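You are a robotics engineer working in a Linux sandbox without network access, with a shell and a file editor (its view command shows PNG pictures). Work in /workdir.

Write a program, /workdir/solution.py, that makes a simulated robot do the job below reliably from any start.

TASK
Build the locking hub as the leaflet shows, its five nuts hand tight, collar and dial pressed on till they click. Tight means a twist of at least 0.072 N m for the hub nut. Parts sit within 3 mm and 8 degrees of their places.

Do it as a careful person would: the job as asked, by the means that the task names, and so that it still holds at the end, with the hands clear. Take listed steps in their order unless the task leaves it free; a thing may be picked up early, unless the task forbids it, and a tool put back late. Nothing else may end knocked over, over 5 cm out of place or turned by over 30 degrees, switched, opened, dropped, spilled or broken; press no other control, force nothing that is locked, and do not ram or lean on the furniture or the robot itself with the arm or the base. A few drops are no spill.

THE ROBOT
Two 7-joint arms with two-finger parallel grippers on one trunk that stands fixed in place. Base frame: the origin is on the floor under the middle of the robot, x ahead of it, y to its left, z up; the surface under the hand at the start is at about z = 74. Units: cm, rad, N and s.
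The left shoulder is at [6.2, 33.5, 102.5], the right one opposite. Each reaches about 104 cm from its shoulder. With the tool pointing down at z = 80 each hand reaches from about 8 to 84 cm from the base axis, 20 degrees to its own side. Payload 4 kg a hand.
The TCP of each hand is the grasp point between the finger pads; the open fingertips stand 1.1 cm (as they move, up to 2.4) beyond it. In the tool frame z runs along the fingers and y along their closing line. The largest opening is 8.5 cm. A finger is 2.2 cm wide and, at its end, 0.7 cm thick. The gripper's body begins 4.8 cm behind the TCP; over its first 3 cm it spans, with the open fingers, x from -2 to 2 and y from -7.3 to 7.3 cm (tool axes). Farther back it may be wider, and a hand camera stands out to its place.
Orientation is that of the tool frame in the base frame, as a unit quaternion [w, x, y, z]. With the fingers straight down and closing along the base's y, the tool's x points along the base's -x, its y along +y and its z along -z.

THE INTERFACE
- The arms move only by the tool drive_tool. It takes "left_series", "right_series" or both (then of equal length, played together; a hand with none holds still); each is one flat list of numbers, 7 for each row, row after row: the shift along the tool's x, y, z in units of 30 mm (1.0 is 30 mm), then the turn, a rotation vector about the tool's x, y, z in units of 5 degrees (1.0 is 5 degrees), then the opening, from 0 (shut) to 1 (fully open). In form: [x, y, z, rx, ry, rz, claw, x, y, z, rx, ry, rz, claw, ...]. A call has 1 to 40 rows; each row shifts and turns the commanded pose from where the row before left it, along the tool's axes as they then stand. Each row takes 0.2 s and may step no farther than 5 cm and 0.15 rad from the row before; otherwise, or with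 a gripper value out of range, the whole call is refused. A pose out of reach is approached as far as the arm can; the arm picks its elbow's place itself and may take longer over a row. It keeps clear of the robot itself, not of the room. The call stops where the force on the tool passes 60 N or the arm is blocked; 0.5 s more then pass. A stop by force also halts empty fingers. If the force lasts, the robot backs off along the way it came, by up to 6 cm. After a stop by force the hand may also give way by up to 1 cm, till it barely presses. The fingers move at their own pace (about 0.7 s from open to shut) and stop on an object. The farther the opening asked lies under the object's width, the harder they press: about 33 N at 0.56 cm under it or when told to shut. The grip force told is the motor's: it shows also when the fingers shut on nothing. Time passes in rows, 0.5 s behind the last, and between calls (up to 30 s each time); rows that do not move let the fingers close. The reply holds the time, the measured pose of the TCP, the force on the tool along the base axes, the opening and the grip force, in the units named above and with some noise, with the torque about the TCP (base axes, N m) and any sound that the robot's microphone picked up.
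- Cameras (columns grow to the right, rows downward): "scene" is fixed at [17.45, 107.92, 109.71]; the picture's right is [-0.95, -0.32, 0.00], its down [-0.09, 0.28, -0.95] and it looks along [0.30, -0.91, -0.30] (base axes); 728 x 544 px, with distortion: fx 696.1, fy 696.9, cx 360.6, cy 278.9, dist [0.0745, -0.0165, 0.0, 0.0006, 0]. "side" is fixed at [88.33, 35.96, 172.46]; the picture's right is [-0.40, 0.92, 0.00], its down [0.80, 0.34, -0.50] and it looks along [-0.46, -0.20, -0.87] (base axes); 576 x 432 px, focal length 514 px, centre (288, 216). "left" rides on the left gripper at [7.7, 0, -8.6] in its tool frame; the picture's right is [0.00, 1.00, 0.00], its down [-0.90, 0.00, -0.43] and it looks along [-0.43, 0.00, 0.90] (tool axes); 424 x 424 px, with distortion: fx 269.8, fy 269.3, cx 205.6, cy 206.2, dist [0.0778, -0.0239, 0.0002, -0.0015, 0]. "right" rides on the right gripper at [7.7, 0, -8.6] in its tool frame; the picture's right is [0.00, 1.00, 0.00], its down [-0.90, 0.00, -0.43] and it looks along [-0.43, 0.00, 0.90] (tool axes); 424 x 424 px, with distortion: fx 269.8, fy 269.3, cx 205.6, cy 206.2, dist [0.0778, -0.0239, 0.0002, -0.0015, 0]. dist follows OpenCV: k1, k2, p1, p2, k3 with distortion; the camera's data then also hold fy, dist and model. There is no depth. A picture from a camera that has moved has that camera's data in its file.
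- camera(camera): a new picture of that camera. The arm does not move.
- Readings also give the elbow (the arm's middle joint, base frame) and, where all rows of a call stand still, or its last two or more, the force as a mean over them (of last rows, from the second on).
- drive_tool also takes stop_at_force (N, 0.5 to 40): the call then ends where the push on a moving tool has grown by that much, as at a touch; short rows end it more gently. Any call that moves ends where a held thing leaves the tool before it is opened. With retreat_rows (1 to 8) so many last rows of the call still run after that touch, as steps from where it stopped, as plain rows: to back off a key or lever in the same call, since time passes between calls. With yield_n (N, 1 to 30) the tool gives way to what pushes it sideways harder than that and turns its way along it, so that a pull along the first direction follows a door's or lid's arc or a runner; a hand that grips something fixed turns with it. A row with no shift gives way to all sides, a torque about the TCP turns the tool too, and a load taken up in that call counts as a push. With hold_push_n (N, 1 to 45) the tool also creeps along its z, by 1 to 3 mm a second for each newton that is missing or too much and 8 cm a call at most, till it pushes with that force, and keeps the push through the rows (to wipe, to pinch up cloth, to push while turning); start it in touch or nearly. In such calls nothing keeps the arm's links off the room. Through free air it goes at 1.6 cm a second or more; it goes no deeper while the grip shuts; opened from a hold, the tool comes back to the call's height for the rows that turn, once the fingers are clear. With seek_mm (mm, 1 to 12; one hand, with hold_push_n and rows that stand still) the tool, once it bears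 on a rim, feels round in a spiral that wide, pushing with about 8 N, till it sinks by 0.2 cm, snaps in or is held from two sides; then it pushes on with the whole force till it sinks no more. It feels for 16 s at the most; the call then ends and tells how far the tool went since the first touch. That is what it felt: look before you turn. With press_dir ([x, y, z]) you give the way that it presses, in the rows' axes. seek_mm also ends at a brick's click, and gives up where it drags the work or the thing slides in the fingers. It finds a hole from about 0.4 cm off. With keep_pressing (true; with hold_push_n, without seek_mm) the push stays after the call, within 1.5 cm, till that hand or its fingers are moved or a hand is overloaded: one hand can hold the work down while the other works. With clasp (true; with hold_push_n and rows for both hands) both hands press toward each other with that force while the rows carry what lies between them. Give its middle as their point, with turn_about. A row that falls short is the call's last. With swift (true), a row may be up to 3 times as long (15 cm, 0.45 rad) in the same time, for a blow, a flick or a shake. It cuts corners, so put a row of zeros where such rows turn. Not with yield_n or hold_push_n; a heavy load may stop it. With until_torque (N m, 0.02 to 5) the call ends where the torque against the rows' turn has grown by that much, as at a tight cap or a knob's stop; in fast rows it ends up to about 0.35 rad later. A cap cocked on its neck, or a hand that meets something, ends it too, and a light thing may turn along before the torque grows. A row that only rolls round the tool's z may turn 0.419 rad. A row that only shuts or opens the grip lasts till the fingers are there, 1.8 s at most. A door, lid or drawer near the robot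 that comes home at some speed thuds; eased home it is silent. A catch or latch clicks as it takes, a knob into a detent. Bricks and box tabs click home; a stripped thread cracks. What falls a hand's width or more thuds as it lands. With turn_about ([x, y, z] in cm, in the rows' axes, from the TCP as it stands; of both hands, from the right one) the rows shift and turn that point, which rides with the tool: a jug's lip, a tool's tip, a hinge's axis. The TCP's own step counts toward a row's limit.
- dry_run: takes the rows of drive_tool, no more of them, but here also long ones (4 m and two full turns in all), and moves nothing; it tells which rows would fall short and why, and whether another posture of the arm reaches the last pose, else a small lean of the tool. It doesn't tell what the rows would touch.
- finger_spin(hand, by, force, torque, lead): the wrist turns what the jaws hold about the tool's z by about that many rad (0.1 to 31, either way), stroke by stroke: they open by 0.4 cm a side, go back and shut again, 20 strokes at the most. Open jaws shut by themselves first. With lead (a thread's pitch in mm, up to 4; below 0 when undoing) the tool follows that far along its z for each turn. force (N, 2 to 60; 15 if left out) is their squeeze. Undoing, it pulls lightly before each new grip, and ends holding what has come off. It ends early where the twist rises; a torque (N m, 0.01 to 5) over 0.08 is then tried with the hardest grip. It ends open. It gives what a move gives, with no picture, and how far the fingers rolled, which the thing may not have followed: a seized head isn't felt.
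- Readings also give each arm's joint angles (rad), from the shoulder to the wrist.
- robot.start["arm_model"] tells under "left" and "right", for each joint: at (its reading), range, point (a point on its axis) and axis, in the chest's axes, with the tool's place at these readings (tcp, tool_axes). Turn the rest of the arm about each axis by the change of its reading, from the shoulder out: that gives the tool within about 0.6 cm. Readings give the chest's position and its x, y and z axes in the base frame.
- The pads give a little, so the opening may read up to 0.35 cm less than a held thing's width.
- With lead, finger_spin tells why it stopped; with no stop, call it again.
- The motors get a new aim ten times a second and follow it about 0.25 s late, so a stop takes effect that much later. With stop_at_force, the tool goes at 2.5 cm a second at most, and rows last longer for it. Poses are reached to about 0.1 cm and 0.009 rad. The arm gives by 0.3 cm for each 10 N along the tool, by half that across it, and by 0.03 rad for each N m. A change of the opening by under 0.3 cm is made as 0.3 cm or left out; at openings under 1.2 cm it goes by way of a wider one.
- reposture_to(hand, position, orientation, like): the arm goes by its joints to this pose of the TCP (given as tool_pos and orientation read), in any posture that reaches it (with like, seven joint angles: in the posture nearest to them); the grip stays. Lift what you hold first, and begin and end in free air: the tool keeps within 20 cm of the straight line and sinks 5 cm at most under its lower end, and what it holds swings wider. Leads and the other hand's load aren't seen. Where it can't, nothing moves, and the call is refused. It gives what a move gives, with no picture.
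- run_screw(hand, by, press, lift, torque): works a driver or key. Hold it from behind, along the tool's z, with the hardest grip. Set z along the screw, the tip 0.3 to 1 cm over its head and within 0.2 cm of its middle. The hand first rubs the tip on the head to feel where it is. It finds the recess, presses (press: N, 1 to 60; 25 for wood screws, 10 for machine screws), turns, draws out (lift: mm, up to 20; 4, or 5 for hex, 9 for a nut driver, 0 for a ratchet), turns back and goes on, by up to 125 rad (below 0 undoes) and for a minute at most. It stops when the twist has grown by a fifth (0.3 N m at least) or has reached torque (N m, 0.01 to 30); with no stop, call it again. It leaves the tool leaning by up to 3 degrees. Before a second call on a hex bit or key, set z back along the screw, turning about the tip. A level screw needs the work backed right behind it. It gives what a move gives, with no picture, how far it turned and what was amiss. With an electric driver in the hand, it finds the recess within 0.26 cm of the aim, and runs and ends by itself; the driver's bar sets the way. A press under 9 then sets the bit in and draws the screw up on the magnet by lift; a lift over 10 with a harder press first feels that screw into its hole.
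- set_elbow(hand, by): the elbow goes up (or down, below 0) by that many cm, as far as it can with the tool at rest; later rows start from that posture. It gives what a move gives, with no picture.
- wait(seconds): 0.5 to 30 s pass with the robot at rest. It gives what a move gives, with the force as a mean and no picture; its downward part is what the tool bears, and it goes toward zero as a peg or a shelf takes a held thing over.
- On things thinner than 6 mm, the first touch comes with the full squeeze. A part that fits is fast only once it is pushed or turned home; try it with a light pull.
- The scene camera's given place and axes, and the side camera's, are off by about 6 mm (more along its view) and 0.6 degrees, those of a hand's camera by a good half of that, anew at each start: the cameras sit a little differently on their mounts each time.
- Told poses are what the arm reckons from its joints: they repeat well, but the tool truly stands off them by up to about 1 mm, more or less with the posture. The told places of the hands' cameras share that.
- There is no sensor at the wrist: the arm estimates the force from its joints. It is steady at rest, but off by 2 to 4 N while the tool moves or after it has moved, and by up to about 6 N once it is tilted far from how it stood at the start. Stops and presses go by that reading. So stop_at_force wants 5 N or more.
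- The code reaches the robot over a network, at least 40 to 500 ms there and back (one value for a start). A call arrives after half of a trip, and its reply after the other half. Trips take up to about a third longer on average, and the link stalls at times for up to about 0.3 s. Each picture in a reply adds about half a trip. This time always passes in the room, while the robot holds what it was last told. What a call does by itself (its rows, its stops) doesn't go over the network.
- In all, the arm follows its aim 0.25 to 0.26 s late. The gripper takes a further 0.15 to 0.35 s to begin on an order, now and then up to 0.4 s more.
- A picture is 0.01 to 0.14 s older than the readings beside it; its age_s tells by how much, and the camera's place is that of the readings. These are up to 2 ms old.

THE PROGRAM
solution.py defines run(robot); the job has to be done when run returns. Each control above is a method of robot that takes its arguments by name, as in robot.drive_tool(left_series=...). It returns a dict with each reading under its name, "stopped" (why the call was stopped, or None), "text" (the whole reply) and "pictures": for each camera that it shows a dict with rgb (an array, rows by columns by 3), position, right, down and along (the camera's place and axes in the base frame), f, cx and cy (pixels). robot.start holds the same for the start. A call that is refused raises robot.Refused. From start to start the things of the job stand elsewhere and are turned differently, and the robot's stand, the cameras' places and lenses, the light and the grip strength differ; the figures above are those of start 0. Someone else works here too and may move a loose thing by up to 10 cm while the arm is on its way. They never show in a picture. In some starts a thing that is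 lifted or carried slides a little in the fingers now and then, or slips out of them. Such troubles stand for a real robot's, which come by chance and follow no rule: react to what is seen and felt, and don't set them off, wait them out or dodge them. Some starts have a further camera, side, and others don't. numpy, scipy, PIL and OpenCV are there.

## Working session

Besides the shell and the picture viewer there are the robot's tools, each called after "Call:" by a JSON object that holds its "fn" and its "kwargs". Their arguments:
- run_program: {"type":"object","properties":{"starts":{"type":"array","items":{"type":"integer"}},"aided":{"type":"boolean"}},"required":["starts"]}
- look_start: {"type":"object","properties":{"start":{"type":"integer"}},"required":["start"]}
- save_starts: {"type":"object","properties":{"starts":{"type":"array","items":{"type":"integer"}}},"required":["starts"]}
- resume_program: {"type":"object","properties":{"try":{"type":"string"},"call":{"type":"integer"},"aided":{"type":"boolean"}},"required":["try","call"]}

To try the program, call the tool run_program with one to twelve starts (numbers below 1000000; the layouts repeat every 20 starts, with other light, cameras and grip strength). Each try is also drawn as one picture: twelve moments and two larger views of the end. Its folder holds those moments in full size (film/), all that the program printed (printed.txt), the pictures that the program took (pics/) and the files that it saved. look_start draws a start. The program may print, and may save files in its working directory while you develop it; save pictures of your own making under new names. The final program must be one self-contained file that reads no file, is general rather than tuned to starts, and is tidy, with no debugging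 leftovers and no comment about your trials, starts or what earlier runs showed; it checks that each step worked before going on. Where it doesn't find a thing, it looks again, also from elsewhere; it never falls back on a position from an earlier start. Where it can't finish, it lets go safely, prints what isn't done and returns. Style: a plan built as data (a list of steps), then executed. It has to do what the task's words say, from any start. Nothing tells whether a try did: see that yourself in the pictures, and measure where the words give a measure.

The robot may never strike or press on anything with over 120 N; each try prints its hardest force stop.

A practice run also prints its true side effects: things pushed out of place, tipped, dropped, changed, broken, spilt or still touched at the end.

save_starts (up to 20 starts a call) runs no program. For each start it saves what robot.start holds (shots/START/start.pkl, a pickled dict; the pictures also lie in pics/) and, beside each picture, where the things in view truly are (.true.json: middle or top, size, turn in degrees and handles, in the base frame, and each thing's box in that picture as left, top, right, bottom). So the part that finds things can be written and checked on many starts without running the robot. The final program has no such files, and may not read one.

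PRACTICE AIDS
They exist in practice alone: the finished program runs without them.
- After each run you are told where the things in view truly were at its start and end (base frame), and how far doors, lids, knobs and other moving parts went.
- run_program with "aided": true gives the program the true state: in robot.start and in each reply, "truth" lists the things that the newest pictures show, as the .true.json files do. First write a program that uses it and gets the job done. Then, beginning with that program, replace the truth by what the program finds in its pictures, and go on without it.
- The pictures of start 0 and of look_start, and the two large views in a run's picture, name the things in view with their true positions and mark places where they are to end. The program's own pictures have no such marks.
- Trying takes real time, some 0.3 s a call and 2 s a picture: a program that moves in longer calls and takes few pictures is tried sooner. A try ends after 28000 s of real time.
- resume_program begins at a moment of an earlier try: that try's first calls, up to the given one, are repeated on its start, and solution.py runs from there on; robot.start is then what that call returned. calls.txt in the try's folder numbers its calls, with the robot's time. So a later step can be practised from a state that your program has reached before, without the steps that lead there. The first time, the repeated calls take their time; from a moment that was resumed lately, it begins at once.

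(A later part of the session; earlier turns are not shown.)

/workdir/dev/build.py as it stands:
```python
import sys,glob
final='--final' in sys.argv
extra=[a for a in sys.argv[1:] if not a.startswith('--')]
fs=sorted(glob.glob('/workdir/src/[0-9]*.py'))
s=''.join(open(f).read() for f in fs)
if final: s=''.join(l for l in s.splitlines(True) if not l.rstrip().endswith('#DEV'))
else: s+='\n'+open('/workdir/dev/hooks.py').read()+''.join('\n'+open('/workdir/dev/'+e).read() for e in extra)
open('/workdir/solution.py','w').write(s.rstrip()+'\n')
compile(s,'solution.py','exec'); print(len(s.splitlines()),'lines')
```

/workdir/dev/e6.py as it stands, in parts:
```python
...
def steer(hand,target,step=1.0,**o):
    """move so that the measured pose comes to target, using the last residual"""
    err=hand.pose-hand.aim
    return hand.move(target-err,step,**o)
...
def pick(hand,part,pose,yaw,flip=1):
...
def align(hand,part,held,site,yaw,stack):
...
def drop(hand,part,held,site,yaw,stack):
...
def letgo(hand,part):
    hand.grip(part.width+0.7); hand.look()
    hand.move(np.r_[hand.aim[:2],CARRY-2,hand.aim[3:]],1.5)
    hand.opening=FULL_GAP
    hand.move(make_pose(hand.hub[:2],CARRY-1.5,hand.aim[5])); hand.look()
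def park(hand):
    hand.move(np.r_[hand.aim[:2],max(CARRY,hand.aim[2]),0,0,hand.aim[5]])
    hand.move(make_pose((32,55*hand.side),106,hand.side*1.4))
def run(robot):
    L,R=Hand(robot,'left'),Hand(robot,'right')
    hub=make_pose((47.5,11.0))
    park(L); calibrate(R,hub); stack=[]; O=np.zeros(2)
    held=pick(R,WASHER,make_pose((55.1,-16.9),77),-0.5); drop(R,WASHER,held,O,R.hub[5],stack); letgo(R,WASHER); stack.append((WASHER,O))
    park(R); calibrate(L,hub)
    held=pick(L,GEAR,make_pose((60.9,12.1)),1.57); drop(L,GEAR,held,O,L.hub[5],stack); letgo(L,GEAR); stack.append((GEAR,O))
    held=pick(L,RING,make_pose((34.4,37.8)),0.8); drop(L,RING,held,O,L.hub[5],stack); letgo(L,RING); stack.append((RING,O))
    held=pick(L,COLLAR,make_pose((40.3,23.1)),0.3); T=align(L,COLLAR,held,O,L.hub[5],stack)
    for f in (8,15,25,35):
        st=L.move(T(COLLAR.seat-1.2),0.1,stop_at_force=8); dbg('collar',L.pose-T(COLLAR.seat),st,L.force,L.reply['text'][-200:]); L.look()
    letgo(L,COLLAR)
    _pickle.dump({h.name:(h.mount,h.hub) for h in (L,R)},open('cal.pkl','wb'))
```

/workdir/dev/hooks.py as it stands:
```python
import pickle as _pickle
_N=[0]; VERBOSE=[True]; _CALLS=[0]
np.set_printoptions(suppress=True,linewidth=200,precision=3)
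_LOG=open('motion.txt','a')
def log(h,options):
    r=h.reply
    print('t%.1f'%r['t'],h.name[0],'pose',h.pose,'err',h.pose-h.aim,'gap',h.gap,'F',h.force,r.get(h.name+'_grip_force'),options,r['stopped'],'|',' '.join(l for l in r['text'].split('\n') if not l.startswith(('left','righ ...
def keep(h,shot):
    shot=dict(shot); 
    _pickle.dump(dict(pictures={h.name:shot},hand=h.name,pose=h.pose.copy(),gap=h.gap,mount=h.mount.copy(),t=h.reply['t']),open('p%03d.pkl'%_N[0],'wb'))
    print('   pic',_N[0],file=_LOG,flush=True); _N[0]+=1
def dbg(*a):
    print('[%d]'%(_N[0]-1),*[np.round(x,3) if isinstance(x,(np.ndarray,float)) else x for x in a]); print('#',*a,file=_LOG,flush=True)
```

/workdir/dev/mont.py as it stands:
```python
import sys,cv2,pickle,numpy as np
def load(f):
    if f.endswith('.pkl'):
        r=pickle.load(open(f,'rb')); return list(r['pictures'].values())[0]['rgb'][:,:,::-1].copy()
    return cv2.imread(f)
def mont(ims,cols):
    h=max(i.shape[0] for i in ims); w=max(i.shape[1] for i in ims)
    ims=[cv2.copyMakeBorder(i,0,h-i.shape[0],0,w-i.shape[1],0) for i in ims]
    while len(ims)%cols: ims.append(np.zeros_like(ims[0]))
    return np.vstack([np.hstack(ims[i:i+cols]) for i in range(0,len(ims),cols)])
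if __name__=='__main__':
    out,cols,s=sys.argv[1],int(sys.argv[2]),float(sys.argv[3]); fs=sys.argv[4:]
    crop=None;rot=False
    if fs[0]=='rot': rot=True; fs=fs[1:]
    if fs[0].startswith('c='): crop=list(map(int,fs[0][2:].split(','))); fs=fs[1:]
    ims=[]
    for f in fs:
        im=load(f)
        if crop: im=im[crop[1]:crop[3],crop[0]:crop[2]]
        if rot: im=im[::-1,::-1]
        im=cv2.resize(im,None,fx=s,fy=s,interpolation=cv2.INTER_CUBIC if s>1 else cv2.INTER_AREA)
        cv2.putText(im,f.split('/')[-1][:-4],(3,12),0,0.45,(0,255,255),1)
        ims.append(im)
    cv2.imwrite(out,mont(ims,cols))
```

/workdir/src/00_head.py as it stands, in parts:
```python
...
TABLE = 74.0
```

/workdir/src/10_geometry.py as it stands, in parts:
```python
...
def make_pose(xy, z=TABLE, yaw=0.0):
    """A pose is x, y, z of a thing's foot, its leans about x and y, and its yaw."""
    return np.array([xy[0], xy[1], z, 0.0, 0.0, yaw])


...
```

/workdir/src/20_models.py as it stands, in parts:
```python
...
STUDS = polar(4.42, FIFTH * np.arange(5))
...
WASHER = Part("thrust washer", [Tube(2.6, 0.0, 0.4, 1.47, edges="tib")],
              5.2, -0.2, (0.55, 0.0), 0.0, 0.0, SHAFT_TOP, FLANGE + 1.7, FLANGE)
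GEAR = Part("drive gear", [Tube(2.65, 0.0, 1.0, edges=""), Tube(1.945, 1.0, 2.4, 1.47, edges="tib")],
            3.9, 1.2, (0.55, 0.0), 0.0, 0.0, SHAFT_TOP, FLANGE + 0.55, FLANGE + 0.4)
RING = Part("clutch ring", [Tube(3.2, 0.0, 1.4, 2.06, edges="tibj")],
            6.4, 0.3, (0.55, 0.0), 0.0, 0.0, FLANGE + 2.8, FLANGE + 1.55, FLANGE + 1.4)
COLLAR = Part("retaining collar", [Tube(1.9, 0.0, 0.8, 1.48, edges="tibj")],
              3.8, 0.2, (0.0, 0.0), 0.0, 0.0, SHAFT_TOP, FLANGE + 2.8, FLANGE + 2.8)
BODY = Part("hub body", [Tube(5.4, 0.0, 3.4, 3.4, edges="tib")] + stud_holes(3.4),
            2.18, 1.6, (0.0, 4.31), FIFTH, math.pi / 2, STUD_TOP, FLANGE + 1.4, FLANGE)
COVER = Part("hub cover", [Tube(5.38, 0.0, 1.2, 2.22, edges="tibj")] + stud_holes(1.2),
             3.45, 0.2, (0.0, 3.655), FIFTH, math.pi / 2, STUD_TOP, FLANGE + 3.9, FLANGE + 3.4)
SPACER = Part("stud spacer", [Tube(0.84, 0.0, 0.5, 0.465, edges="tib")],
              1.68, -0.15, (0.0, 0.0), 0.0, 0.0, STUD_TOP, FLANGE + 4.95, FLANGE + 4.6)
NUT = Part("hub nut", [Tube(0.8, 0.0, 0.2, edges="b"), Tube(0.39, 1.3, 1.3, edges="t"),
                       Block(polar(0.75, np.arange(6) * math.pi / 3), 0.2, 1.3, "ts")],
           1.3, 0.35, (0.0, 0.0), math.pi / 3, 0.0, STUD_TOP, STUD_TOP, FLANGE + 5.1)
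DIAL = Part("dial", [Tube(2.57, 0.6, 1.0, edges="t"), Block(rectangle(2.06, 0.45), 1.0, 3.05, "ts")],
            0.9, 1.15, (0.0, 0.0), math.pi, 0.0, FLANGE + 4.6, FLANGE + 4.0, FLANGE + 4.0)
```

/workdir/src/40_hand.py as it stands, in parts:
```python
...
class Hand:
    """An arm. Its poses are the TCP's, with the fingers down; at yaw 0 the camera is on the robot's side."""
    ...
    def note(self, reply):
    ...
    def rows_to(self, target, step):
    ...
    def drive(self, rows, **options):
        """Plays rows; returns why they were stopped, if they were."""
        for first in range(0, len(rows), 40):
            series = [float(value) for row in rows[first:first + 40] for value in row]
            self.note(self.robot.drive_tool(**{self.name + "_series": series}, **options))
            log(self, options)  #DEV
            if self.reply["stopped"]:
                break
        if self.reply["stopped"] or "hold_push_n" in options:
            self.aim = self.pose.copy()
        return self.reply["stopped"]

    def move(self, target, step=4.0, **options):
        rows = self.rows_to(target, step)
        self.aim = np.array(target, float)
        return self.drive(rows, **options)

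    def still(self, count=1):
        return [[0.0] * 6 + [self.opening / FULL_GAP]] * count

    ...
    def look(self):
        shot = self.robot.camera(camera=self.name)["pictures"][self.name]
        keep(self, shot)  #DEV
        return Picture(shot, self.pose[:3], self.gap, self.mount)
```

View /workdir/dev/a.png

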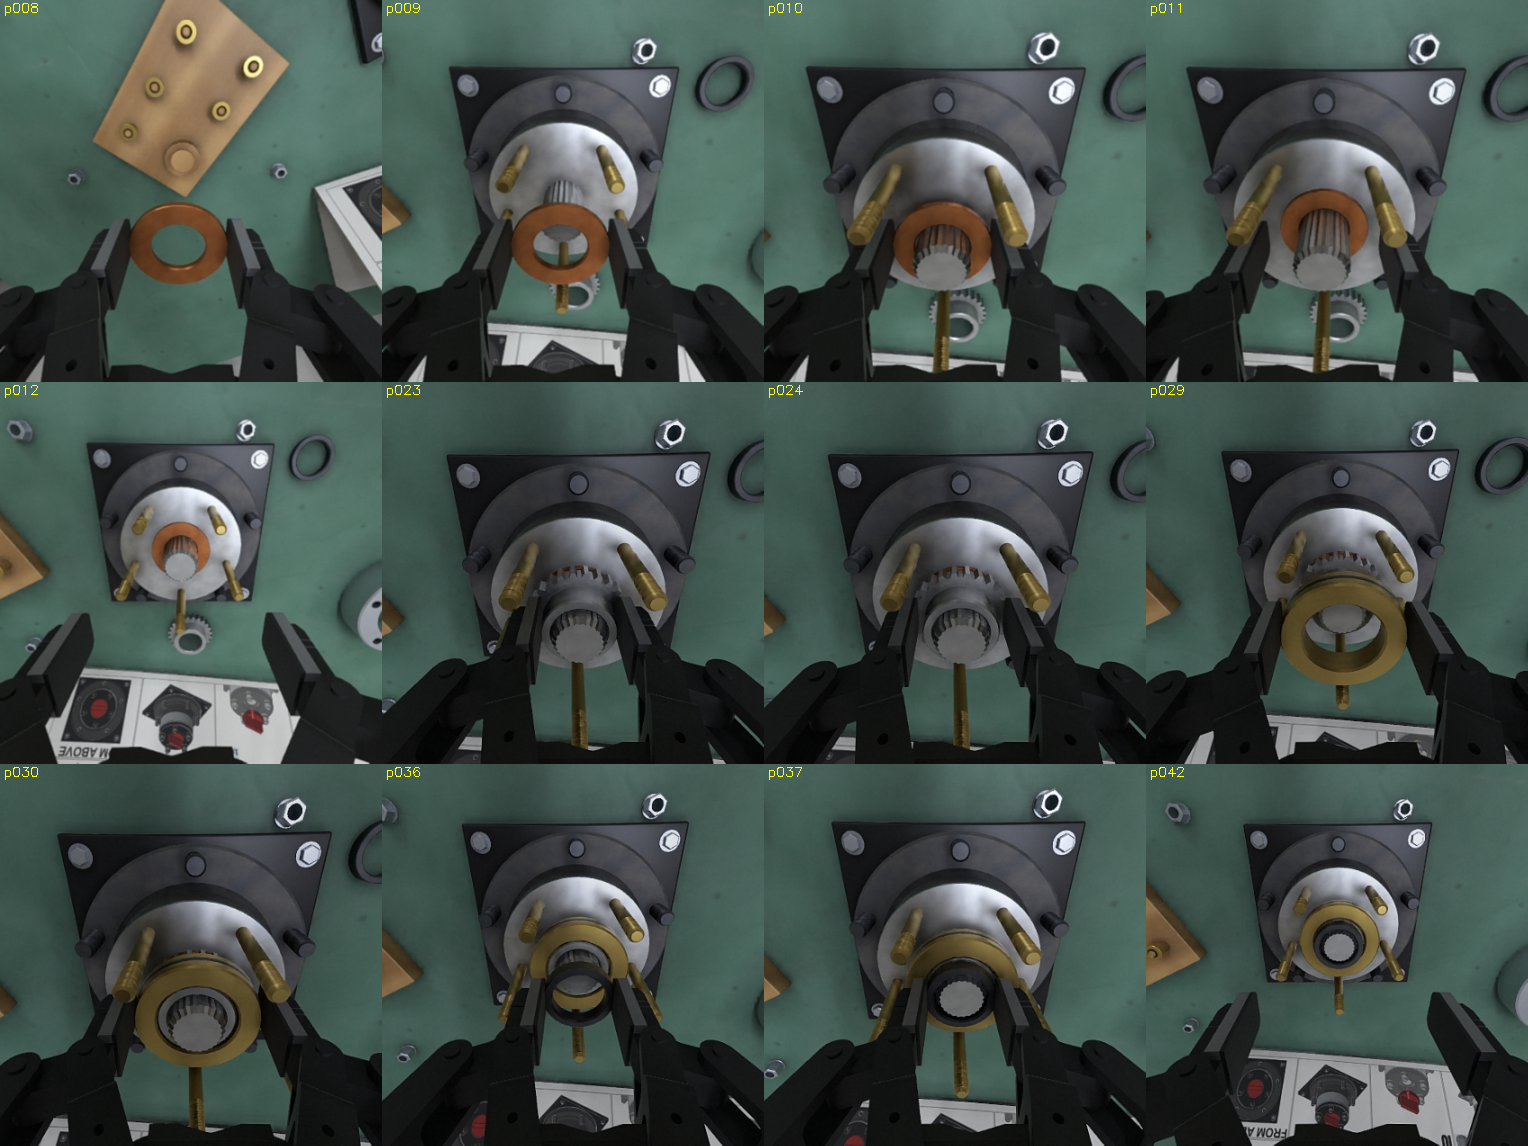

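```bash
cd /workdir; grep -n "stop_at_force" runs/007_start0/calls.txt | tail -5 | cut -c1-200; tail -12 runs/007_start0/calls.txt | cut -c1-160; tail -5 runs/007_start0/motion.txt | cut -c1-420
```

```text
123 153.4 s camera
124 155.3 s drive_tool
125 155.4 s camera
126 157.2 s drive_tool
127 157.3 s camera
128 159.2 s drive_tool
129 159.3 s camera
130 160.5 s drive_tool
131 160.6 s camera
132 162.0 s drive_tool
133 163.3 s drive_tool
134 163.4 s camera
t160.5 l pose [47.33  11.05  84.65   0.004 -0.002 -0.008] err [-0.05  0.   -0.03  0.    0.    0.  ] gap 4.48 F [-0.8 -0.4 -0.6] 0.1 {} None | 
   pic 41
t162.0 l pose [47.35  11.08  90.46   0.004 -0.002 -0.008] err [-0.03  0.03 -0.04  0.    0.    0.  ] gap 4.48 F [-2.4  0.3 -0.3] 0.0 {} None | 
t163.3 l pose [47.49  11.14  90.99  -0.006 -0.004 -0.008] err [-0.033  0.06  -0.01  -0.006 -0.004  0.   ] gap 8.48 F [-2.4  1.5 -0.1] 0.0 {} None | 
   pic 42
```

```bash
cd /workdir; python - <<'E'
p='src/40_hand.py'; s=open(p).read()
s=s.replace('''        if self.reply["stopped"] or "hold_push_n" in options:
            self.aim = self.pose.copy()
        return self.reply["stopped"]

    def move(self, target, step=4.0, **options):
        rows = self.rows_to(target, step)
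        self.aim = np.array(target, float)
        return self.drive(rows, **options)
''','''        if "hold_push_n" in options:
            self.aim = self.pose.copy()
        return self.reply["stopped"]

    def move(self, target, step=4.0, **options):
        rows, start = self.rows_to(target, step), self.aim
        self.aim = np.array(target, float)
        stopped = self.drive(rows, **options)
        if stopped:
            way = self.aim - start
            self.aim = start + way * ((self.pose - start) @ way) / max(way @ way, 1e-9)
        return stopped
''')
open(p,'w').write(s)
p='dev/hooks.py'; s=open(p).read()
s=s.replace("""' '.join(l for l in r['text'].split('\\n') if not l.startswith(('left','right','chest','t:')))[:300]""","said(r)")
s+='''def said(r): return ' '.join(l for l in r['text'].split('\\n') if not l.startswith(('left_','right_','left j','right j','chest','t:')))[:400]+str([k for k in r if not k.startswith(('left_','right_','left j','right j','chest')) and k not in('t','text','stopped','pictures','truth')] or '')
'''
open(p,'w').write(s)
s=open('dev/e6.py').read()
open('dev/lib1.py','w').write(s[:s.index('def run(')])
E
cat > dev/e7.py <<'E'
def run(robot):
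    L,R=Hand(robot,'left'),Hand(robot,'right')
    cal=_pickle.load(open('/workdir/runs/007_start0/cal.pkl','rb'))
    for h in (L,R): h.mount,h.hub=cal[h.name]
    L.opening=0; O=np.zeros(2)
    for f in (10,16,22,28,34,40,45):
        L.drive(L.still(5),hold_push_n=f); dbg('press',f,L.pose,L.force,L.gap,said(L.reply))
        if 'click' in L.reply['text']: break
    L.look()
    letgo(L,COLLAR)
    stack=[(p,O) for p in (WASHER,GEAR,RING,COLLAR)]
    held=pick(L,BODY,make_pose((55.7,35.8),TABLE,np.radians(180)),0.6); drop(L,BODY,held,O,0.5,stack); letgo(L,BODY); stack.append((BODY,O))
    held=pick(L,COVER,make_pose((39.7,52.8),TABLE,np.radians(43)),1.2); drop(L,COVER,held,O,0.5,stack); letgo(L,COVER); stack.append((COVER,O))
    park(L)
    for k,xy in enumerate([(45.6,-11.2),(47.8,-15.6),(50.1,-20.1),(50.6,-7.3),(52.5,-11.2)]):
        held=pick(R,SPACER,make_pose(xy,77),-0.5); drop(R,SPACER,held,STUDS[k],-0.5,stack); letgo(R,SPACER); stack.append((SPACER,STUDS[k]))
    held=pick(R,NUT,make_pose((51.8,-29.3)),-0.5); T=align(R,NUT,held,STUDS[0],-0.5,stack)
    st=steer(R,T(NUT.entry-0.9),0.08,stop_at_force=6); dbg('nut touch',R.pose-T(NUT.entry),st,R.force); R.look()
E
python dev/build.py lib1.py e7.py
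```

```text
613 lines
```

Call:
{"fn": "resume_program", "kwargs": {"try": "runs/007_start0", "call": 128, "aided": true}}

```text
start 0: the program ran to its end; ended at 400 s after 213 calls; force stops 0; side effects: lh nut5 is still touched; picture: runs/008_start0/film.png
truly, at the start (base frame, cm): thrust washer middle [55.1, -16.9, 77.2], turned -63.0 degrees; drive gear middle [60.9, 12.1, 75.2], turned -173.0 degrees; clutch ring middle [34.4, 37.8, 74.7], turned 159.0 degrees; hub body middle [55.7, 35.8, 75.7], turned 162.0 degrees; hub cover middle [39.7, 52.8, 74.6], turned 25.0 degrees; stud spacer middle [45.6, -11.2, 77.2], turned -63.0 degrees; stud spacer middle [47.8, -15.6, 77.2], turned -63.0 degrees; stud spacer middle [50.1, -20.1, 77.2], turned -63.0 degrees; stud spacer middle [50.6, -7.3, 77.2], turned -63.0 degrees; stud spacer middle [52.5, -11.2, 77.2], turned -63.0 degrees; retaining collar middle [40.3, 23.1, 74.4], turned -145.0 degrees; hub nut middle [38.3, -2.9, 74.6], turned 174.0 degrees; hub nut middle [26.9, -15.3, 74.6], turned 177.0 degrees; hub nut middle [62.5, -8.1, 74.6], turned 95.0 degrees; hub nut middle [38.0, 16.8, 74.6], turned -98.0 degrees; hub nut middle [51.8, -29.3, 74.6], turned 157.0 degrees
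truly, at the end (base frame, cm): thrust washer middle [47.5, 11.0, 79.4], turned -36.0 degrees; drive gear middle [47.5, 11.0, 80.8], turned 97.0 degrees; clutch ring middle [47.5, 11.1, 81.3], turned 114.0 degrees; hub body middle [47.5, 11.0, 80.9], turned -162.0 degrees; hub cover middle [47.5, 11.0, 83.2], turned -18.0 degrees; stud spacer middle [51.9, 11.1, 84.0], turned -64.0 degrees; stud spacer middle [48.8, 15.2, 84.0], turned -65.0 degrees; stud spacer middle [43.9, 13.6, 84.0], turned -65.0 degrees; stud spacer middle [43.9, 8.4, 84.0], turned -65.0 degrees; stud spacer middle [48.8, 6.9, 84.0], turned -66.0 degrees; retaining collar middle [47.5, 11.0, 82.6], turned -165.0 degrees; hub nut middle [38.3, -2.9, 74.6], turned 174.0 degrees; hub nut middle [26.9, -15.3, 74.6], turned 177.0 degrees; hub nut middle [62.5, -8.1, 74.6], turned 95.0 degrees; hub nut middle [38.0, 16.8, 74.6], turned -98.0 degrees; hub nut middle [51.9, 11.0, 85.6], turned -178.0 degrees
1 -0.002  0.001]
[35] miss [-0.014  0.017 -0.039  0.001 -0.002  0.003]
[35] inserted [-0.014  0.027 -0.039  0.001 -0.002  0.003] None [ 1.1 -0.9  0.4]
[39] seen stud spacer [50.555 -7.285 77.005  0.     0.     0.   ] 0.50240403 0.751
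[40] seen stud spacer [50.565 -7.278 77.014  0.     0.     0.   ] 0.783
[40] at grasp [0.035 0.018 0.042 0.005 0.005 0.003] None
[40] gap 1.6 expected held [-0.006 -0.038 -2.336 -0.002 -0.007  0.497] [ 1.2 -1.3  1.4]
[41] held [-0.01   0.012 -2.34  -0.001  0.001 -0.   ] 0.743 gap 1.6 [ 0.9 -1.2 -1.1]
[42] held [ 0.004  0.016 -2.335 -0.003 -0.008 -0.   ] 0.748 gap 1.6 [ 0.7 -0.1  1. ]
[42] hub now [-0.008  0.044 -0.029  0.     0.     0.   ] 0.669
[42] miss [-0.01   0.012  0.004  0.002  0.001 -0.007]
[42] miss [-0.03   0.042  0.004  0.002  0.001  0.003]
[42] inserted [ 0.05  -0.008  0.054 -0.005 -0.003  0.003] None [ 0.5 -0.6 -0.3]
[46] seen stud spacer [ 52.531 -11.168  77.003   0.      0.      0.   ] 0.49189332 0.757
[47] seen stud spacer [ 52.548 -11.205  77.01    0.      0.      0.   ] 0.774
[47] at grasp [ 0.002 -0.025  0.015 -0.002 -0.001 -0.001] None
[47] gap 1.63 expected held [-0.019  0.025 -2.309  0.001  0.002  0.501] [-0.2 -0.2  1.1]
[48] held [-0.004  0.001 -2.313 -0.002  0.003  0.   ] 0.718 gap 1.63 [ 0.2 -0.4 -0.9]
[49] held [-0.014  0.009 -2.315 -0.002  0.005  0.   ] 0.879 gap 1.63 [ 1.  -0.1  0.5]
[49] hub now [-0.024  0.039  0.021  0.     0.     0.002] 0.704
[49] miss [-0.045  0.08   0.004  0.001 -0.002  0.001]
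[49] miss [-0.005  0.     0.014  0.001 -0.002  0.001]
[49] inserted [-0.035  0.01  -0.036 -0.003  0.003 -0.004] None [ 0.7 -0.3  0.4]
[53] seen hub nut [ 51.769 -29.303  73.993   0.      0.      0.092] 0.57771856 0.751
[54] seen hub nut [ 51.787 -29.277  73.991   0.      0.      0.124] 0.777
[54] at grasp [ 0.013 -0.093  0.016  0.002 -0.001  0.005] None
[54] gap 1.31 expected held [-0.085  0.033 -2.829 -0.002 -0.001  1.042] [ 1.3 -1.  -0.1]
[55] held [ 0.006  0.023 -2.825 -0.002 -0.007 -0.001] 0.649 gap 1.31 [ 0.2 -0.2  0. ]
[56] held [ 0.022  0.005 -2.824 -0.001 -0.009  0.001] 0.656 gap 1.31 [0.2 0.1 0.2]
[56] hub now [-0.033  0.028 -0.113  0.     0.     0.002] 0.665
[56] miss [ 0.041  0.032  0.009 -0.007  0.004  0.005]
[56] miss [-0.029 -0.008  0.009  0.004 -0.001 -0.005]
[56] nut touch [ 0.001 -0.008 -0.031 -0.003 -0.003 -0.005] stopped in row 7 (right hand): the force on the tool changed by as much as was asked; the commanded pose now lies on the row's line, as far along as the tool got [1.4 0.2 1.7]
```

```bash
cd /workdir; head -32 runs/008_start0/printed.txt | cut -c1-330; tail -3 runs/008_start0/calls.txt; cd dev; python mont.py a.png 4 0.9 ../runs/008_start0/p0{00,02,05,06,07,12,14,15,16,22,56,57}.pkl
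```

```text
[-1] press 10 [47.38  11.03  84.66   0.006 -0.004 -0.006] [-1.9  0.8  8.9] 3.68 
[-1] press 16 [47.41  11.03  84.65   0.006 -0.008 -0.008] [-3.1  1.6 14.7] 3.68 
[-1] press 22 [47.49  11.05  84.39   0.002 -0.006 -0.004] [-4.   2.5 19.7] 3.68 
[-1] press 28 [47.51  11.04  84.27  -0.    -0.006 -0.004] [-4.5  4.7 28.7] 3.68 
[-1] press 34 [47.51  11.04  84.27  -0.    -0.006 -0.004] [-5.9  5.6 34.4] 3.68 
[-1] press 40 [47.52  11.04  84.27  -0.    -0.006 -0.004] [-7.1  6.7 40.2] 3.68 
[-1] press 45 [47.52  11.04  84.27  -0.    -0.006 -0.004] [-8.1  7.4 44. ] 3.68 
[3] seen hub body [55.652 35.878 74.027  0.     0.     3.14 ] 0.6691806 0.883
[4] seen hub body [55.672 35.913 74.041  0.     0.     3.129] 0.712
[4] at grasp [ 0.007  0.002 -0.034 -0.001  0.008 -0.003] None
[4] gap 2.16 expected held [-0.033  4.324 -4.008  0.     0.002  2.83 ] [-1.7  0.8 -1.5]
[5] held [ 0.002  4.376 -4.021  0.006 -0.012  1.557] 0.745 gap 2.16 [-0.9 -1.  -4.6]
[6] held [ 0.016  4.384 -4.046  0.006 -0.013  1.556] 0.772 gap 2.16 [-1.3 -1.5 -4.9]
[6] hub now [-0.025  0.029 -0.08   0.     0.     0.   ] 0.899
[6] miss [-0.007  0.034 -0.012  0.003  0.003  0.003]
[6] miss [ 0.053 -0.016 -0.012 -0.004 -0.007 -0.008]
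[6] inserted [-0.027 -0.076  2.618  0.005  0.002 -0.004] stopped in row 15 (left hand): the force on the tool changed by as much as was asked; the commanded pose now lies on the row's line, as far along as the tool got [-1.6 -1.2 -3. ]
[7] seek [-0.047 -0.086 -0.222  0.018  0.008 -0.001] stopped in row 3 (left hand): it sank and bears again, or is held from two sides; the commanded pose is now the measured one [ 0.  -0.8 -2.3]
[8] inserted [-0.047 -0.066 -0.022  0.015  0.005  0.001] None [-1.  -0.9 -5.6]
[11] seen hub cover [39.611 52.761 74.036  0.     0.     0.748] 0.6005176 0.794
[12] seen hub cover [39.641 52.759 74.028  0.     0.     0.742] 0.694
[12] at grasp [-0.002  0.037 -0.038 -0.006 -0.     0.005] None
[12] gap 3.47 expected held [-0.065  3.66  -2.471  0.     0.003 -0.942] [-0.9 -0.9  0.4]
[13] held [-0.048  3.719 -2.455  0.023 -0.011  1.579] 0.696 gap 3.47 [-1.5 -1.2 -3.8]
[14] held [-0.046  3.726 -2.445  0.02  -0.004  1.583] 0.564 gap 3.47 [-2.  -1.1 -2. ]
[14] hub now [-0.046  0.022 -0.1    0.     0.     0.   ] 0.767
[14] miss [ 0.025  0.02   0.003 -0.002 -0.002 -0.001]
[14] miss [ 0.065  0.04   0.053  0.002 -0.    -0.001]
[14] inserted [-0.015 -0.01  -0.097  0.001  0.006 -0.001] None [-2.4  0.9 -2.9]
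[18] seen stud spacer [ 45.547 -11.115  77.001   0.      0.      0.   ] 0.48274863 0.761
[19] seen stud spacer [ 45.589 -11.146  77.008   0.      0.      0.   ] 0.801
[19] at grasp [-0.039  0.036  0.008  0.004 -0.001 -0.005] None
339 397.5 s drive_tool
340 399.5 s drive_tool
341 399.6 s camera
```

View /workdir/dev/a.png

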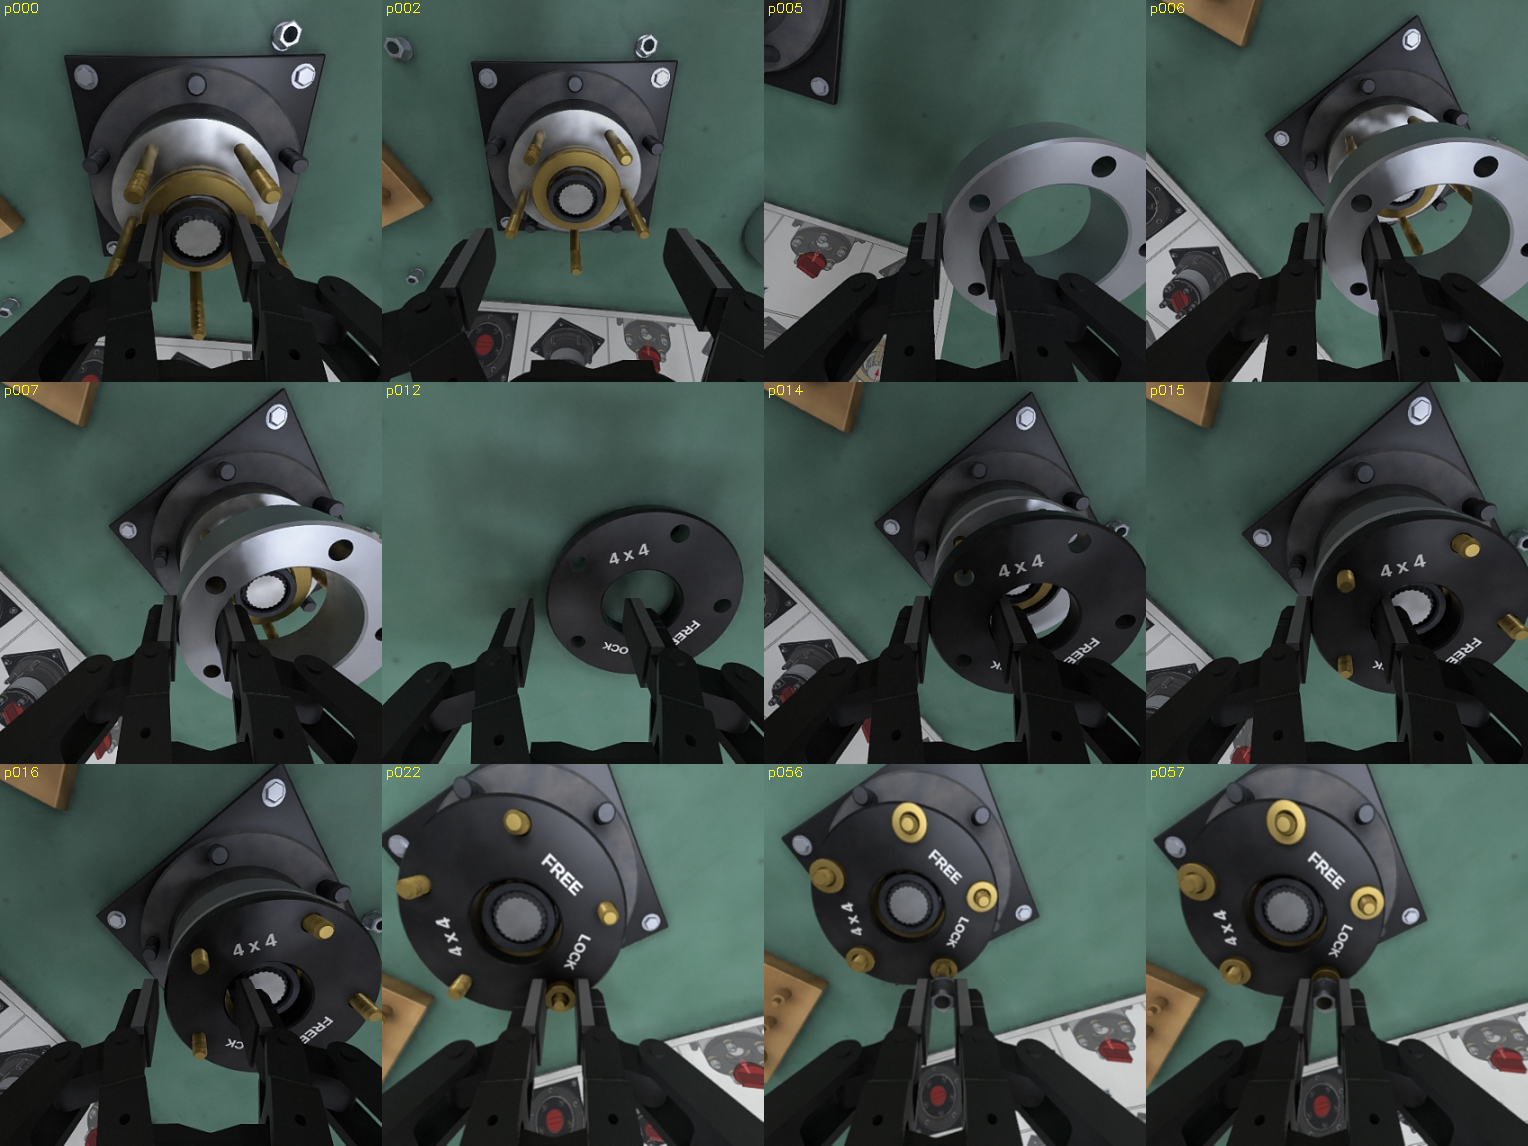

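```bash
cd /workdir; cat > dev/e8.py <<'E'
def run(robot):
    L,R=Hand(robot,'left'),Hand(robot,'right')
    cal=_pickle.load(open('/workdir/runs/007_start0/cal.pkl','rb'))
    for h in (L,R): h.mount,h.hub=cal[h.name]
    R.opening=0; O=np.zeros(2)
    print(R.pose)
    for k in range(4):
        r=robot.finger_spin(hand='right',by=25,force=15,torque=0.12,lead=1.25); R.note(r); R.aim=R.pose.copy(); R.opening=R.gap
        dbg('spin',r['t'],R.pose,R.gap,R.force,r['right_ft_torque'],r['right_joint angles'],r['stopped'],said(r)); R.look()
        if r['stopped']: break
    print(r['text'])
    letgo(R,NUT)
    stack=[(p,O) for p in (WASHER,GEAR,RING,COLLAR,BODY,COVER)]+[(SPACER,s) for s in STUDS]
    held=pick(R,DIAL,make_pose((32.2,-26.6)),-0.8); T=align(R,DIAL,held,O,-1.5,stack)
    st=steer(R,T(DIAL.seat-0.5),0.08,stop_at_force=6); dbg('dial touch',R.pose-T(DIAL.seat),st,R.force,said(R.reply)); R.look()
    for f in (10,16,22,28,34,40,45):
        R.drive(R.still(5),hold_push_n=f); dbg('press',f,R.pose,R.force,R.gap,said(R.reply))
        if 'click' in R.reply['text']: break
    R.look(); letgo(R,DIAL)
E
python dev/build.py lib1.py e8.py
```

```text
614 lines
```

Call:
{"fn": "resume_program", "kwargs": {"try": "runs/008_start0", "call": 341, "aided": true}}

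```text
start 0: the program ran to its end; ended at 680 s after 62 calls; force stops 0; side effects: none; picture: runs/009_start0/film.png
truly, at the start (base frame, cm): thrust washer middle [55.1, -16.9, 77.2], turned -63.0 degrees; drive gear middle [60.9, 12.1, 75.2], turned -173.0 degrees; clutch ring middle [34.4, 37.8, 74.7], turned 159.0 degrees; hub body middle [55.7, 35.8, 75.7], turned 162.0 degrees; hub cover middle [39.7, 52.8, 74.6], turned 25.0 degrees; stud spacer middle [45.6, -11.2, 77.2], turned -63.0 degrees; stud spacer middle [47.8, -15.6, 77.2], turned -63.0 degrees; stud spacer middle [50.1, -20.1, 77.2], turned -63.0 degrees; stud spacer middle [50.6, -7.3, 77.2], turned -63.0 degrees; stud spacer middle [52.5, -11.2, 77.2], turned -63.0 degrees; retaining collar middle [40.3, 23.1, 74.4], turned -145.0 degrees; hub nut middle [38.3, -2.9, 74.6], turned 174.0 degrees; hub nut middle [26.9, -15.3, 74.6], turned 177.0 degrees; hub nut middle [62.5, -8.1, 74.6], turned 95.0 degrees; hub nut middle [38.0, 16.8, 74.6], turned -98.0 degrees; hub nut middle [51.8, -29.3, 74.6], turned 157.0 degrees
truly, at the end (base frame, cm): drive gear middle [47.5, 11.0, 80.8], turned 97.0 degrees; clutch ring middle [47.5, 11.1, 81.3], turned 114.0 degrees; hub body middle [47.5, 11.0, 80.9], turned -162.0 degrees; hub cover middle [47.5, 11.0, 83.2], turned -18.0 degrees; stud spacer middle [51.9, 11.1, 84.0], turned -64.0 degrees; stud spacer middle [48.8, 15.2, 84.0], turned -65.0 degrees; stud spacer middle [43.9, 13.6, 84.1], turned -65.0 degrees; stud spacer middle [44.0, 8.4, 84.1], turned -65.0 degrees; stud spacer middle [48.8, 6.9, 84.0], turned -66.0 degrees; retaining collar middle [47.5, 11.0, 82.6], turned -165.0 degrees; hub nut middle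 [38.3, -2.9, 74.6], turned 174.0 degrees; hub nut middle [26.9, -15.3, 74.6], turned 177.0 degrees; hub nut middle [62.5, -8.1, 74.6], turned 95.0 degrees; hub nut middle [38.0, 16.8, 74.6], turned -98.0 degrees; hub nut middle [51.9, 11.0, 84.9], turned 105.0 degrees; hub dial middle [32.2, -26.7, 75.5], turned -115.0 degrees
.005  0.542] None
[5] gap 0.0 expected held [-0.181  0.352 -8.131 -0.006 -0.003  2.607] [ 2.1  0.1 -0.1]
[6] held [-0.179 -0.025 -8.131  0.001  0.     0.014] 0.032 gap 0.0 [ 0.6 -0.3 -0.7]
[7] held [-0.151 -0.031 -8.13  -0.     0.002  0.005] 0.074 gap 0.0 [ 1.1 -1.   0.5]
[7] hub now [0. 0. 0. 0. 0. 0.] 0.0
[7] miss [-20.455 -32.775   2.55    0.016  -0.015   0.287]
[7] miss [-21.715 -31.975   2.68    0.028  -0.026   0.293]
[7] dial touch [-24.005 -30.905   3.18    0.046  -0.029   0.293] None [ 0.5  0.4 -0.7] 
[8] press 10 [ 23.54  -19.99   94.39    0.046  -0.029  -1.283] [ 1.   0.  -0.7] 0.0 right hand out of reach, approached as far as the arm can: row 1 (row 1: the arm would meet the robot's body; short by 0.0 cm and 0.0 rad)['right hand out of reach, approached as far as the arm can']
[8] press 16 [ 23.49  -19.9    94.03    0.047  -0.038  -1.283] [ 0.9 -0.3  0.9] 0.0 right hand out of reach, approached as far as the arm can: row 1 (row 1: the arm would meet the robot's body; short by 0.0 cm and 0.0 rad)['right hand out of reach, approached as far as the arm can']
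[8] press 22 [ 23.49  -19.94   93.92    0.047  -0.038  -1.283] [ 1.1 -0.3  1.5] 0.0 right hand out of reach, approached as far as the arm can: row 1 (row 1: the arm would meet the robot's body; short by 0.0 cm and 0.0 rad)['right hand out of reach, approached as far as the arm can']
[8] press 28 [ 23.5   -19.92   93.67    0.047  -0.038  -1.283] [ 1.3 -0.4 -0.3] 0.0 right hand out of reach, approached as far as the arm can: row 1 (row 1: the arm would meet the robot's body; short by 0.0 cm and 0.0 rad)['right hand out of reach, approached as far as the arm can']
[8] press 34 [ 23.5   -19.92   93.47    0.047  -0.038  -1.283] [ 1.2 -0.6 -0.2] 0.0 right hand out of reach, approached as far as the arm can: row 1 (row 1: the arm would meet the robot's body; short by 0.0 cm and 0.0 rad)['right hand out of reach, approached as far as the arm can']
[8] press 40 [ 23.51  -19.89   93.34    0.047  -0.038  -1.283] [-0.5 -0.8  0.8] 0.0 right hand out of reach, approached as far as the arm can: row 1 (row 1: the arm would meet the robot's body; short by 0.0 cm and 0.0 rad)['right hand out of reach, approached as far as the arm can']
[8] press 45 [ 23.5   -19.91   93.15    0.047  -0.038  -1.283] [0.5 0.7 1. ] 0.0 right hand out of reach, approached as far as the arm can: row 1 (row 1: the arm would meet the robot's body; short by 0.0 cm and 0.0 rad)['right hand out of reach, approached as far as the arm can']
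```

```bash
cd /workdir; head -32 runs/009_start0/printed.txt | cut -c1-520; sed -n 1,22p runs/009_start0/motion.txt | cut -c1-330; sed -n 340,352p runs/009_start0/calls.txt; cd dev; python mont.py a.png 4 0.9 ../runs/009_start0/p00{0,1,2,3}.pkl
```

```text
[51.88  11.07  87.76  -0.001 -0.004 -0.505]
[-1] spin 463.6 [51.91  11.06  87.32   0.007 -0.001  0.892] 2.11 [ 0.7 -0.1 -1. ] [-0.22, 0.16, -0.02] [0.941, 0.941, 0.447, 0.972, -0.377, 1.293, -2.808] None fingers rolled: 17.453 strokes: 6['fingers rolled', 'strokes']
[0] spin 541.4 [51.9   11.01  87.1    0.01   0.013  2.381] 2.11 [1.8 0.9 0.2] [-0.09, 0.19, -0.1] [0.82, 0.93, 0.162, 0.955, -0.152, 1.271, -1.438] the twist at the wrist rose to the torque asked for fingers rolled: 15.027 strokes: 7 stopped: the twist at the wrist rose to the torque asked for['fingers rolled', 'strokes']
t: 541.4
left_tool_pos: [31.85, 54.92, 106.0]
left_orientation: [0.001, -0.645, 0.764, -0.001]
left_wrist_force: [-0.6, 0.8, 0.3]
left_mean force: [-0.59, 0.85, 0.3]
left_ft_torque: [0.0, -0.09, 0.05]
left_finger_gap: 8.51
left_grip_force: 0.0
left_joint angles: [-0.319, 0.075, 0.424, 1.744, -0.033, 1.33, 2.491]
left_elbow: [9.01, 34.6, 144.4]
right_tool_pos: [51.9, 11.01, 87.1]
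right_orientation: [-0.002, 0.928, -0.371, -0.008]
right_wrist_force: [1.8, 0.9, 0.2]
right_mean force: [1.76, 1.0, 0.16]
right_ft_torque: [-0.09, 0.19, -0.1]
right_finger_gap: 2.11
right_grip_force: 0.2
right_joint angles: [0.82, 0.93, 0.162, 0.955, -0.152, 1.271, -1.438]
right_elbow: [29.39, -8.71, 127.6]
chest position: [0.01, -0.0, 102.49]
chest axes: [[1.0, 0.0, 0.0], [0.0, 1.0, 0.0], [0.0, 0.0, 1.0]]
fingers rolled: 15.027
strokes: 7
stopped: the twist at the wrist rose to the torque asked for
[4] seen dial [ 32.201 -26.65   74.007   0.      0.      1.142] 0.59005946 0.958
[5] seen dial [ 32.214 -26.644  74.022   0.      0.      1.149] 0.93
[5] at grasp [-0.374 -0.256  4.523  0.003 -0.005  0.542] None
[5] gap 0.0 expected held [-0.181  0.352 -8.131 -0.006 -0.003  2.607] [ 2.1  0.1 -0.1]
[6] held [-0.179 -0.025 -8.131  0.001  0.     0.014] 0.032 gap 0.0 [ 0.6 -0.3 -0.7]
# spin 463.6 [51.91  11.06  87.32   0.007 -0.001  0.892] 2.11 [ 0.7 -0.1 -1. ] [-0.22, 0.16, -0.02] [0.941, 0.941, 0.447, 0.972, -0.377, 1.293, -2.808] None fingers rolled: 17.453 strokes: 6['fingers rolled', 'strokes']
   pic 0
# spin 541.4 [51.9   11.01  87.1    0.01   0.013  2.381] 2.11 [1.8 0.9 0.2] [-0.09, 0.19, -0.1] [0.82, 0.93, 0.162, 0.955, -0.152, 1.271, -1.438] the twist at the wrist rose to the torque asked for fingers rolled: 15.027 strokes: 7 stopped: the twist at the wrist rose to the torque asked for['fingers rolled', 'strokes']
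   pic 1
t542.3 r pose [51.9   11.01  87.1    0.01   0.013  2.381] err [0. 0. 0. 0. 0. 0.] gap 2.11 F [1.7 1.  0.1] 0.2 {} None | 
   pic 2
t543.6 r pose [51.9   11.01  90.5    0.009  0.012  2.379] err [ 0.     0.     0.    -0.001 -0.002 -0.002] gap 2.11 F [ 2.  -0.3 -1.9] 0.0 {} None | 
t545.1 r pose [47.53  11.11  91.03   0.     0.     2.381] err [0.026 0.064 0.03  0.    0.    0.   ] gap 8.48 F [ 0.1 -0.1  0. ] 0.0 {} None | 
   pic 3
t546.0 r pose [47.53  11.09  92.49  -0.001 -0.002  2.381] err [ 0.026  0.044 -0.01  -0.001 -0.002  0.   ] gap 8.48 F [ 0.2 -1.2 -0.6] 0.0 {} None | 
t551.2 r pose [ 32.15  -26.5    92.44    0.001  -0.007  -0.804] err [-0.05   0.1   -0.06   0.001 -0.007 -0.004] gap 8.48 F [-0.3 -1.   0. ] 0.0 {} None | 
t552.4 r pose [ 32.07  -26.58   82.98   -0.003  -0.003  -0.799] err [-0.13   0.02  -0.07  -0.003 -0.003  0.001] gap 8.48 F [ 1.4 -0.3  0.4] 0.0 {} None | 
   pic 4
# seen dial [ 32.201 -26.65   74.007   0.      0.      1.142] 0.59005946 0.9581151604652405
t554.8 r pose [ 32.    -26.72   82.27    0.002  -0.004  -1.442] err [-0.201 -0.07   0.758  0.002 -0.004  0.557] gap 2.21 F [ 1.4 -0.2  0.4] 0.0 {} None | right hand out of reach, approached as far as the arm can: row 6 (row 6: joint 6, 7 at its end (1 is at the shoulder); short by 0.2 cm and 0.122 rad)['right hand out of reach, 
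t555.6 r pose [ 31.94  -26.77   82.28    0.003  -0.005  -1.442] err [-0.461 -0.191  3.126  0.005 -0.01   1.114] gap 2.21 F [ 0.9 -1.2  0. ] 0.0 {} None | right hand out of reach, approached as far as the arm can: row 1 (row 1: joint 6, 7 at its end (1 is at the shoulder); short by 0.6 cm and 0.14 rad)['right hand out of reach, a
   pic 5
# seen dial [ 32.214 -26.644  74.022   0.      0.      1.149] 0.9303310513496399
t556.6 r pose [ 31.84  -26.9    82.15    0.003  -0.005  -1.45 ] err [-0.835 -0.447  7.649  0.008 -0.015  1.656] gap 2.21 F [ 0.7 -0.5  0.1] 0.0 {'stop_at_force': 8} None | right hand out of reach, approached as far as the arm can: row 1 (row 1: joint 6, 7 at its end (1 is at the shoulder); short by 0.3 cm and 0.035 rad)['right h
# at grasp [-0.374 -0.256  4.523  0.003 -0.005  0.542] None
t557.8 r pose [ 31.84  -26.89   82.15    0.003  -0.005  -1.458] err [-0.835 -0.437  7.649  0.008 -0.015  1.649] gap 0.0 F [ 2.1  0.1 -0.1] 26.7 {} None | 
# gap 0.0 expected held [-0.181  0.352 -8.131 -0.006 -0.003  2.607] [ 2.1  0.1 -0.1]
340 399.5 s drive_tool
341 399.6 s camera
342 463.6 s finger_spin
343 463.7 s camera
344 541.4 s finger_spin
345 541.5 s camera
346 542.3 s drive_tool
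347 542.4 s camera
348 543.6 s drive_tool
349 545.1 s drive_tool
350 545.2 s camera
351 546.0 s drive_tool
352 551.2 s drive_tool
```

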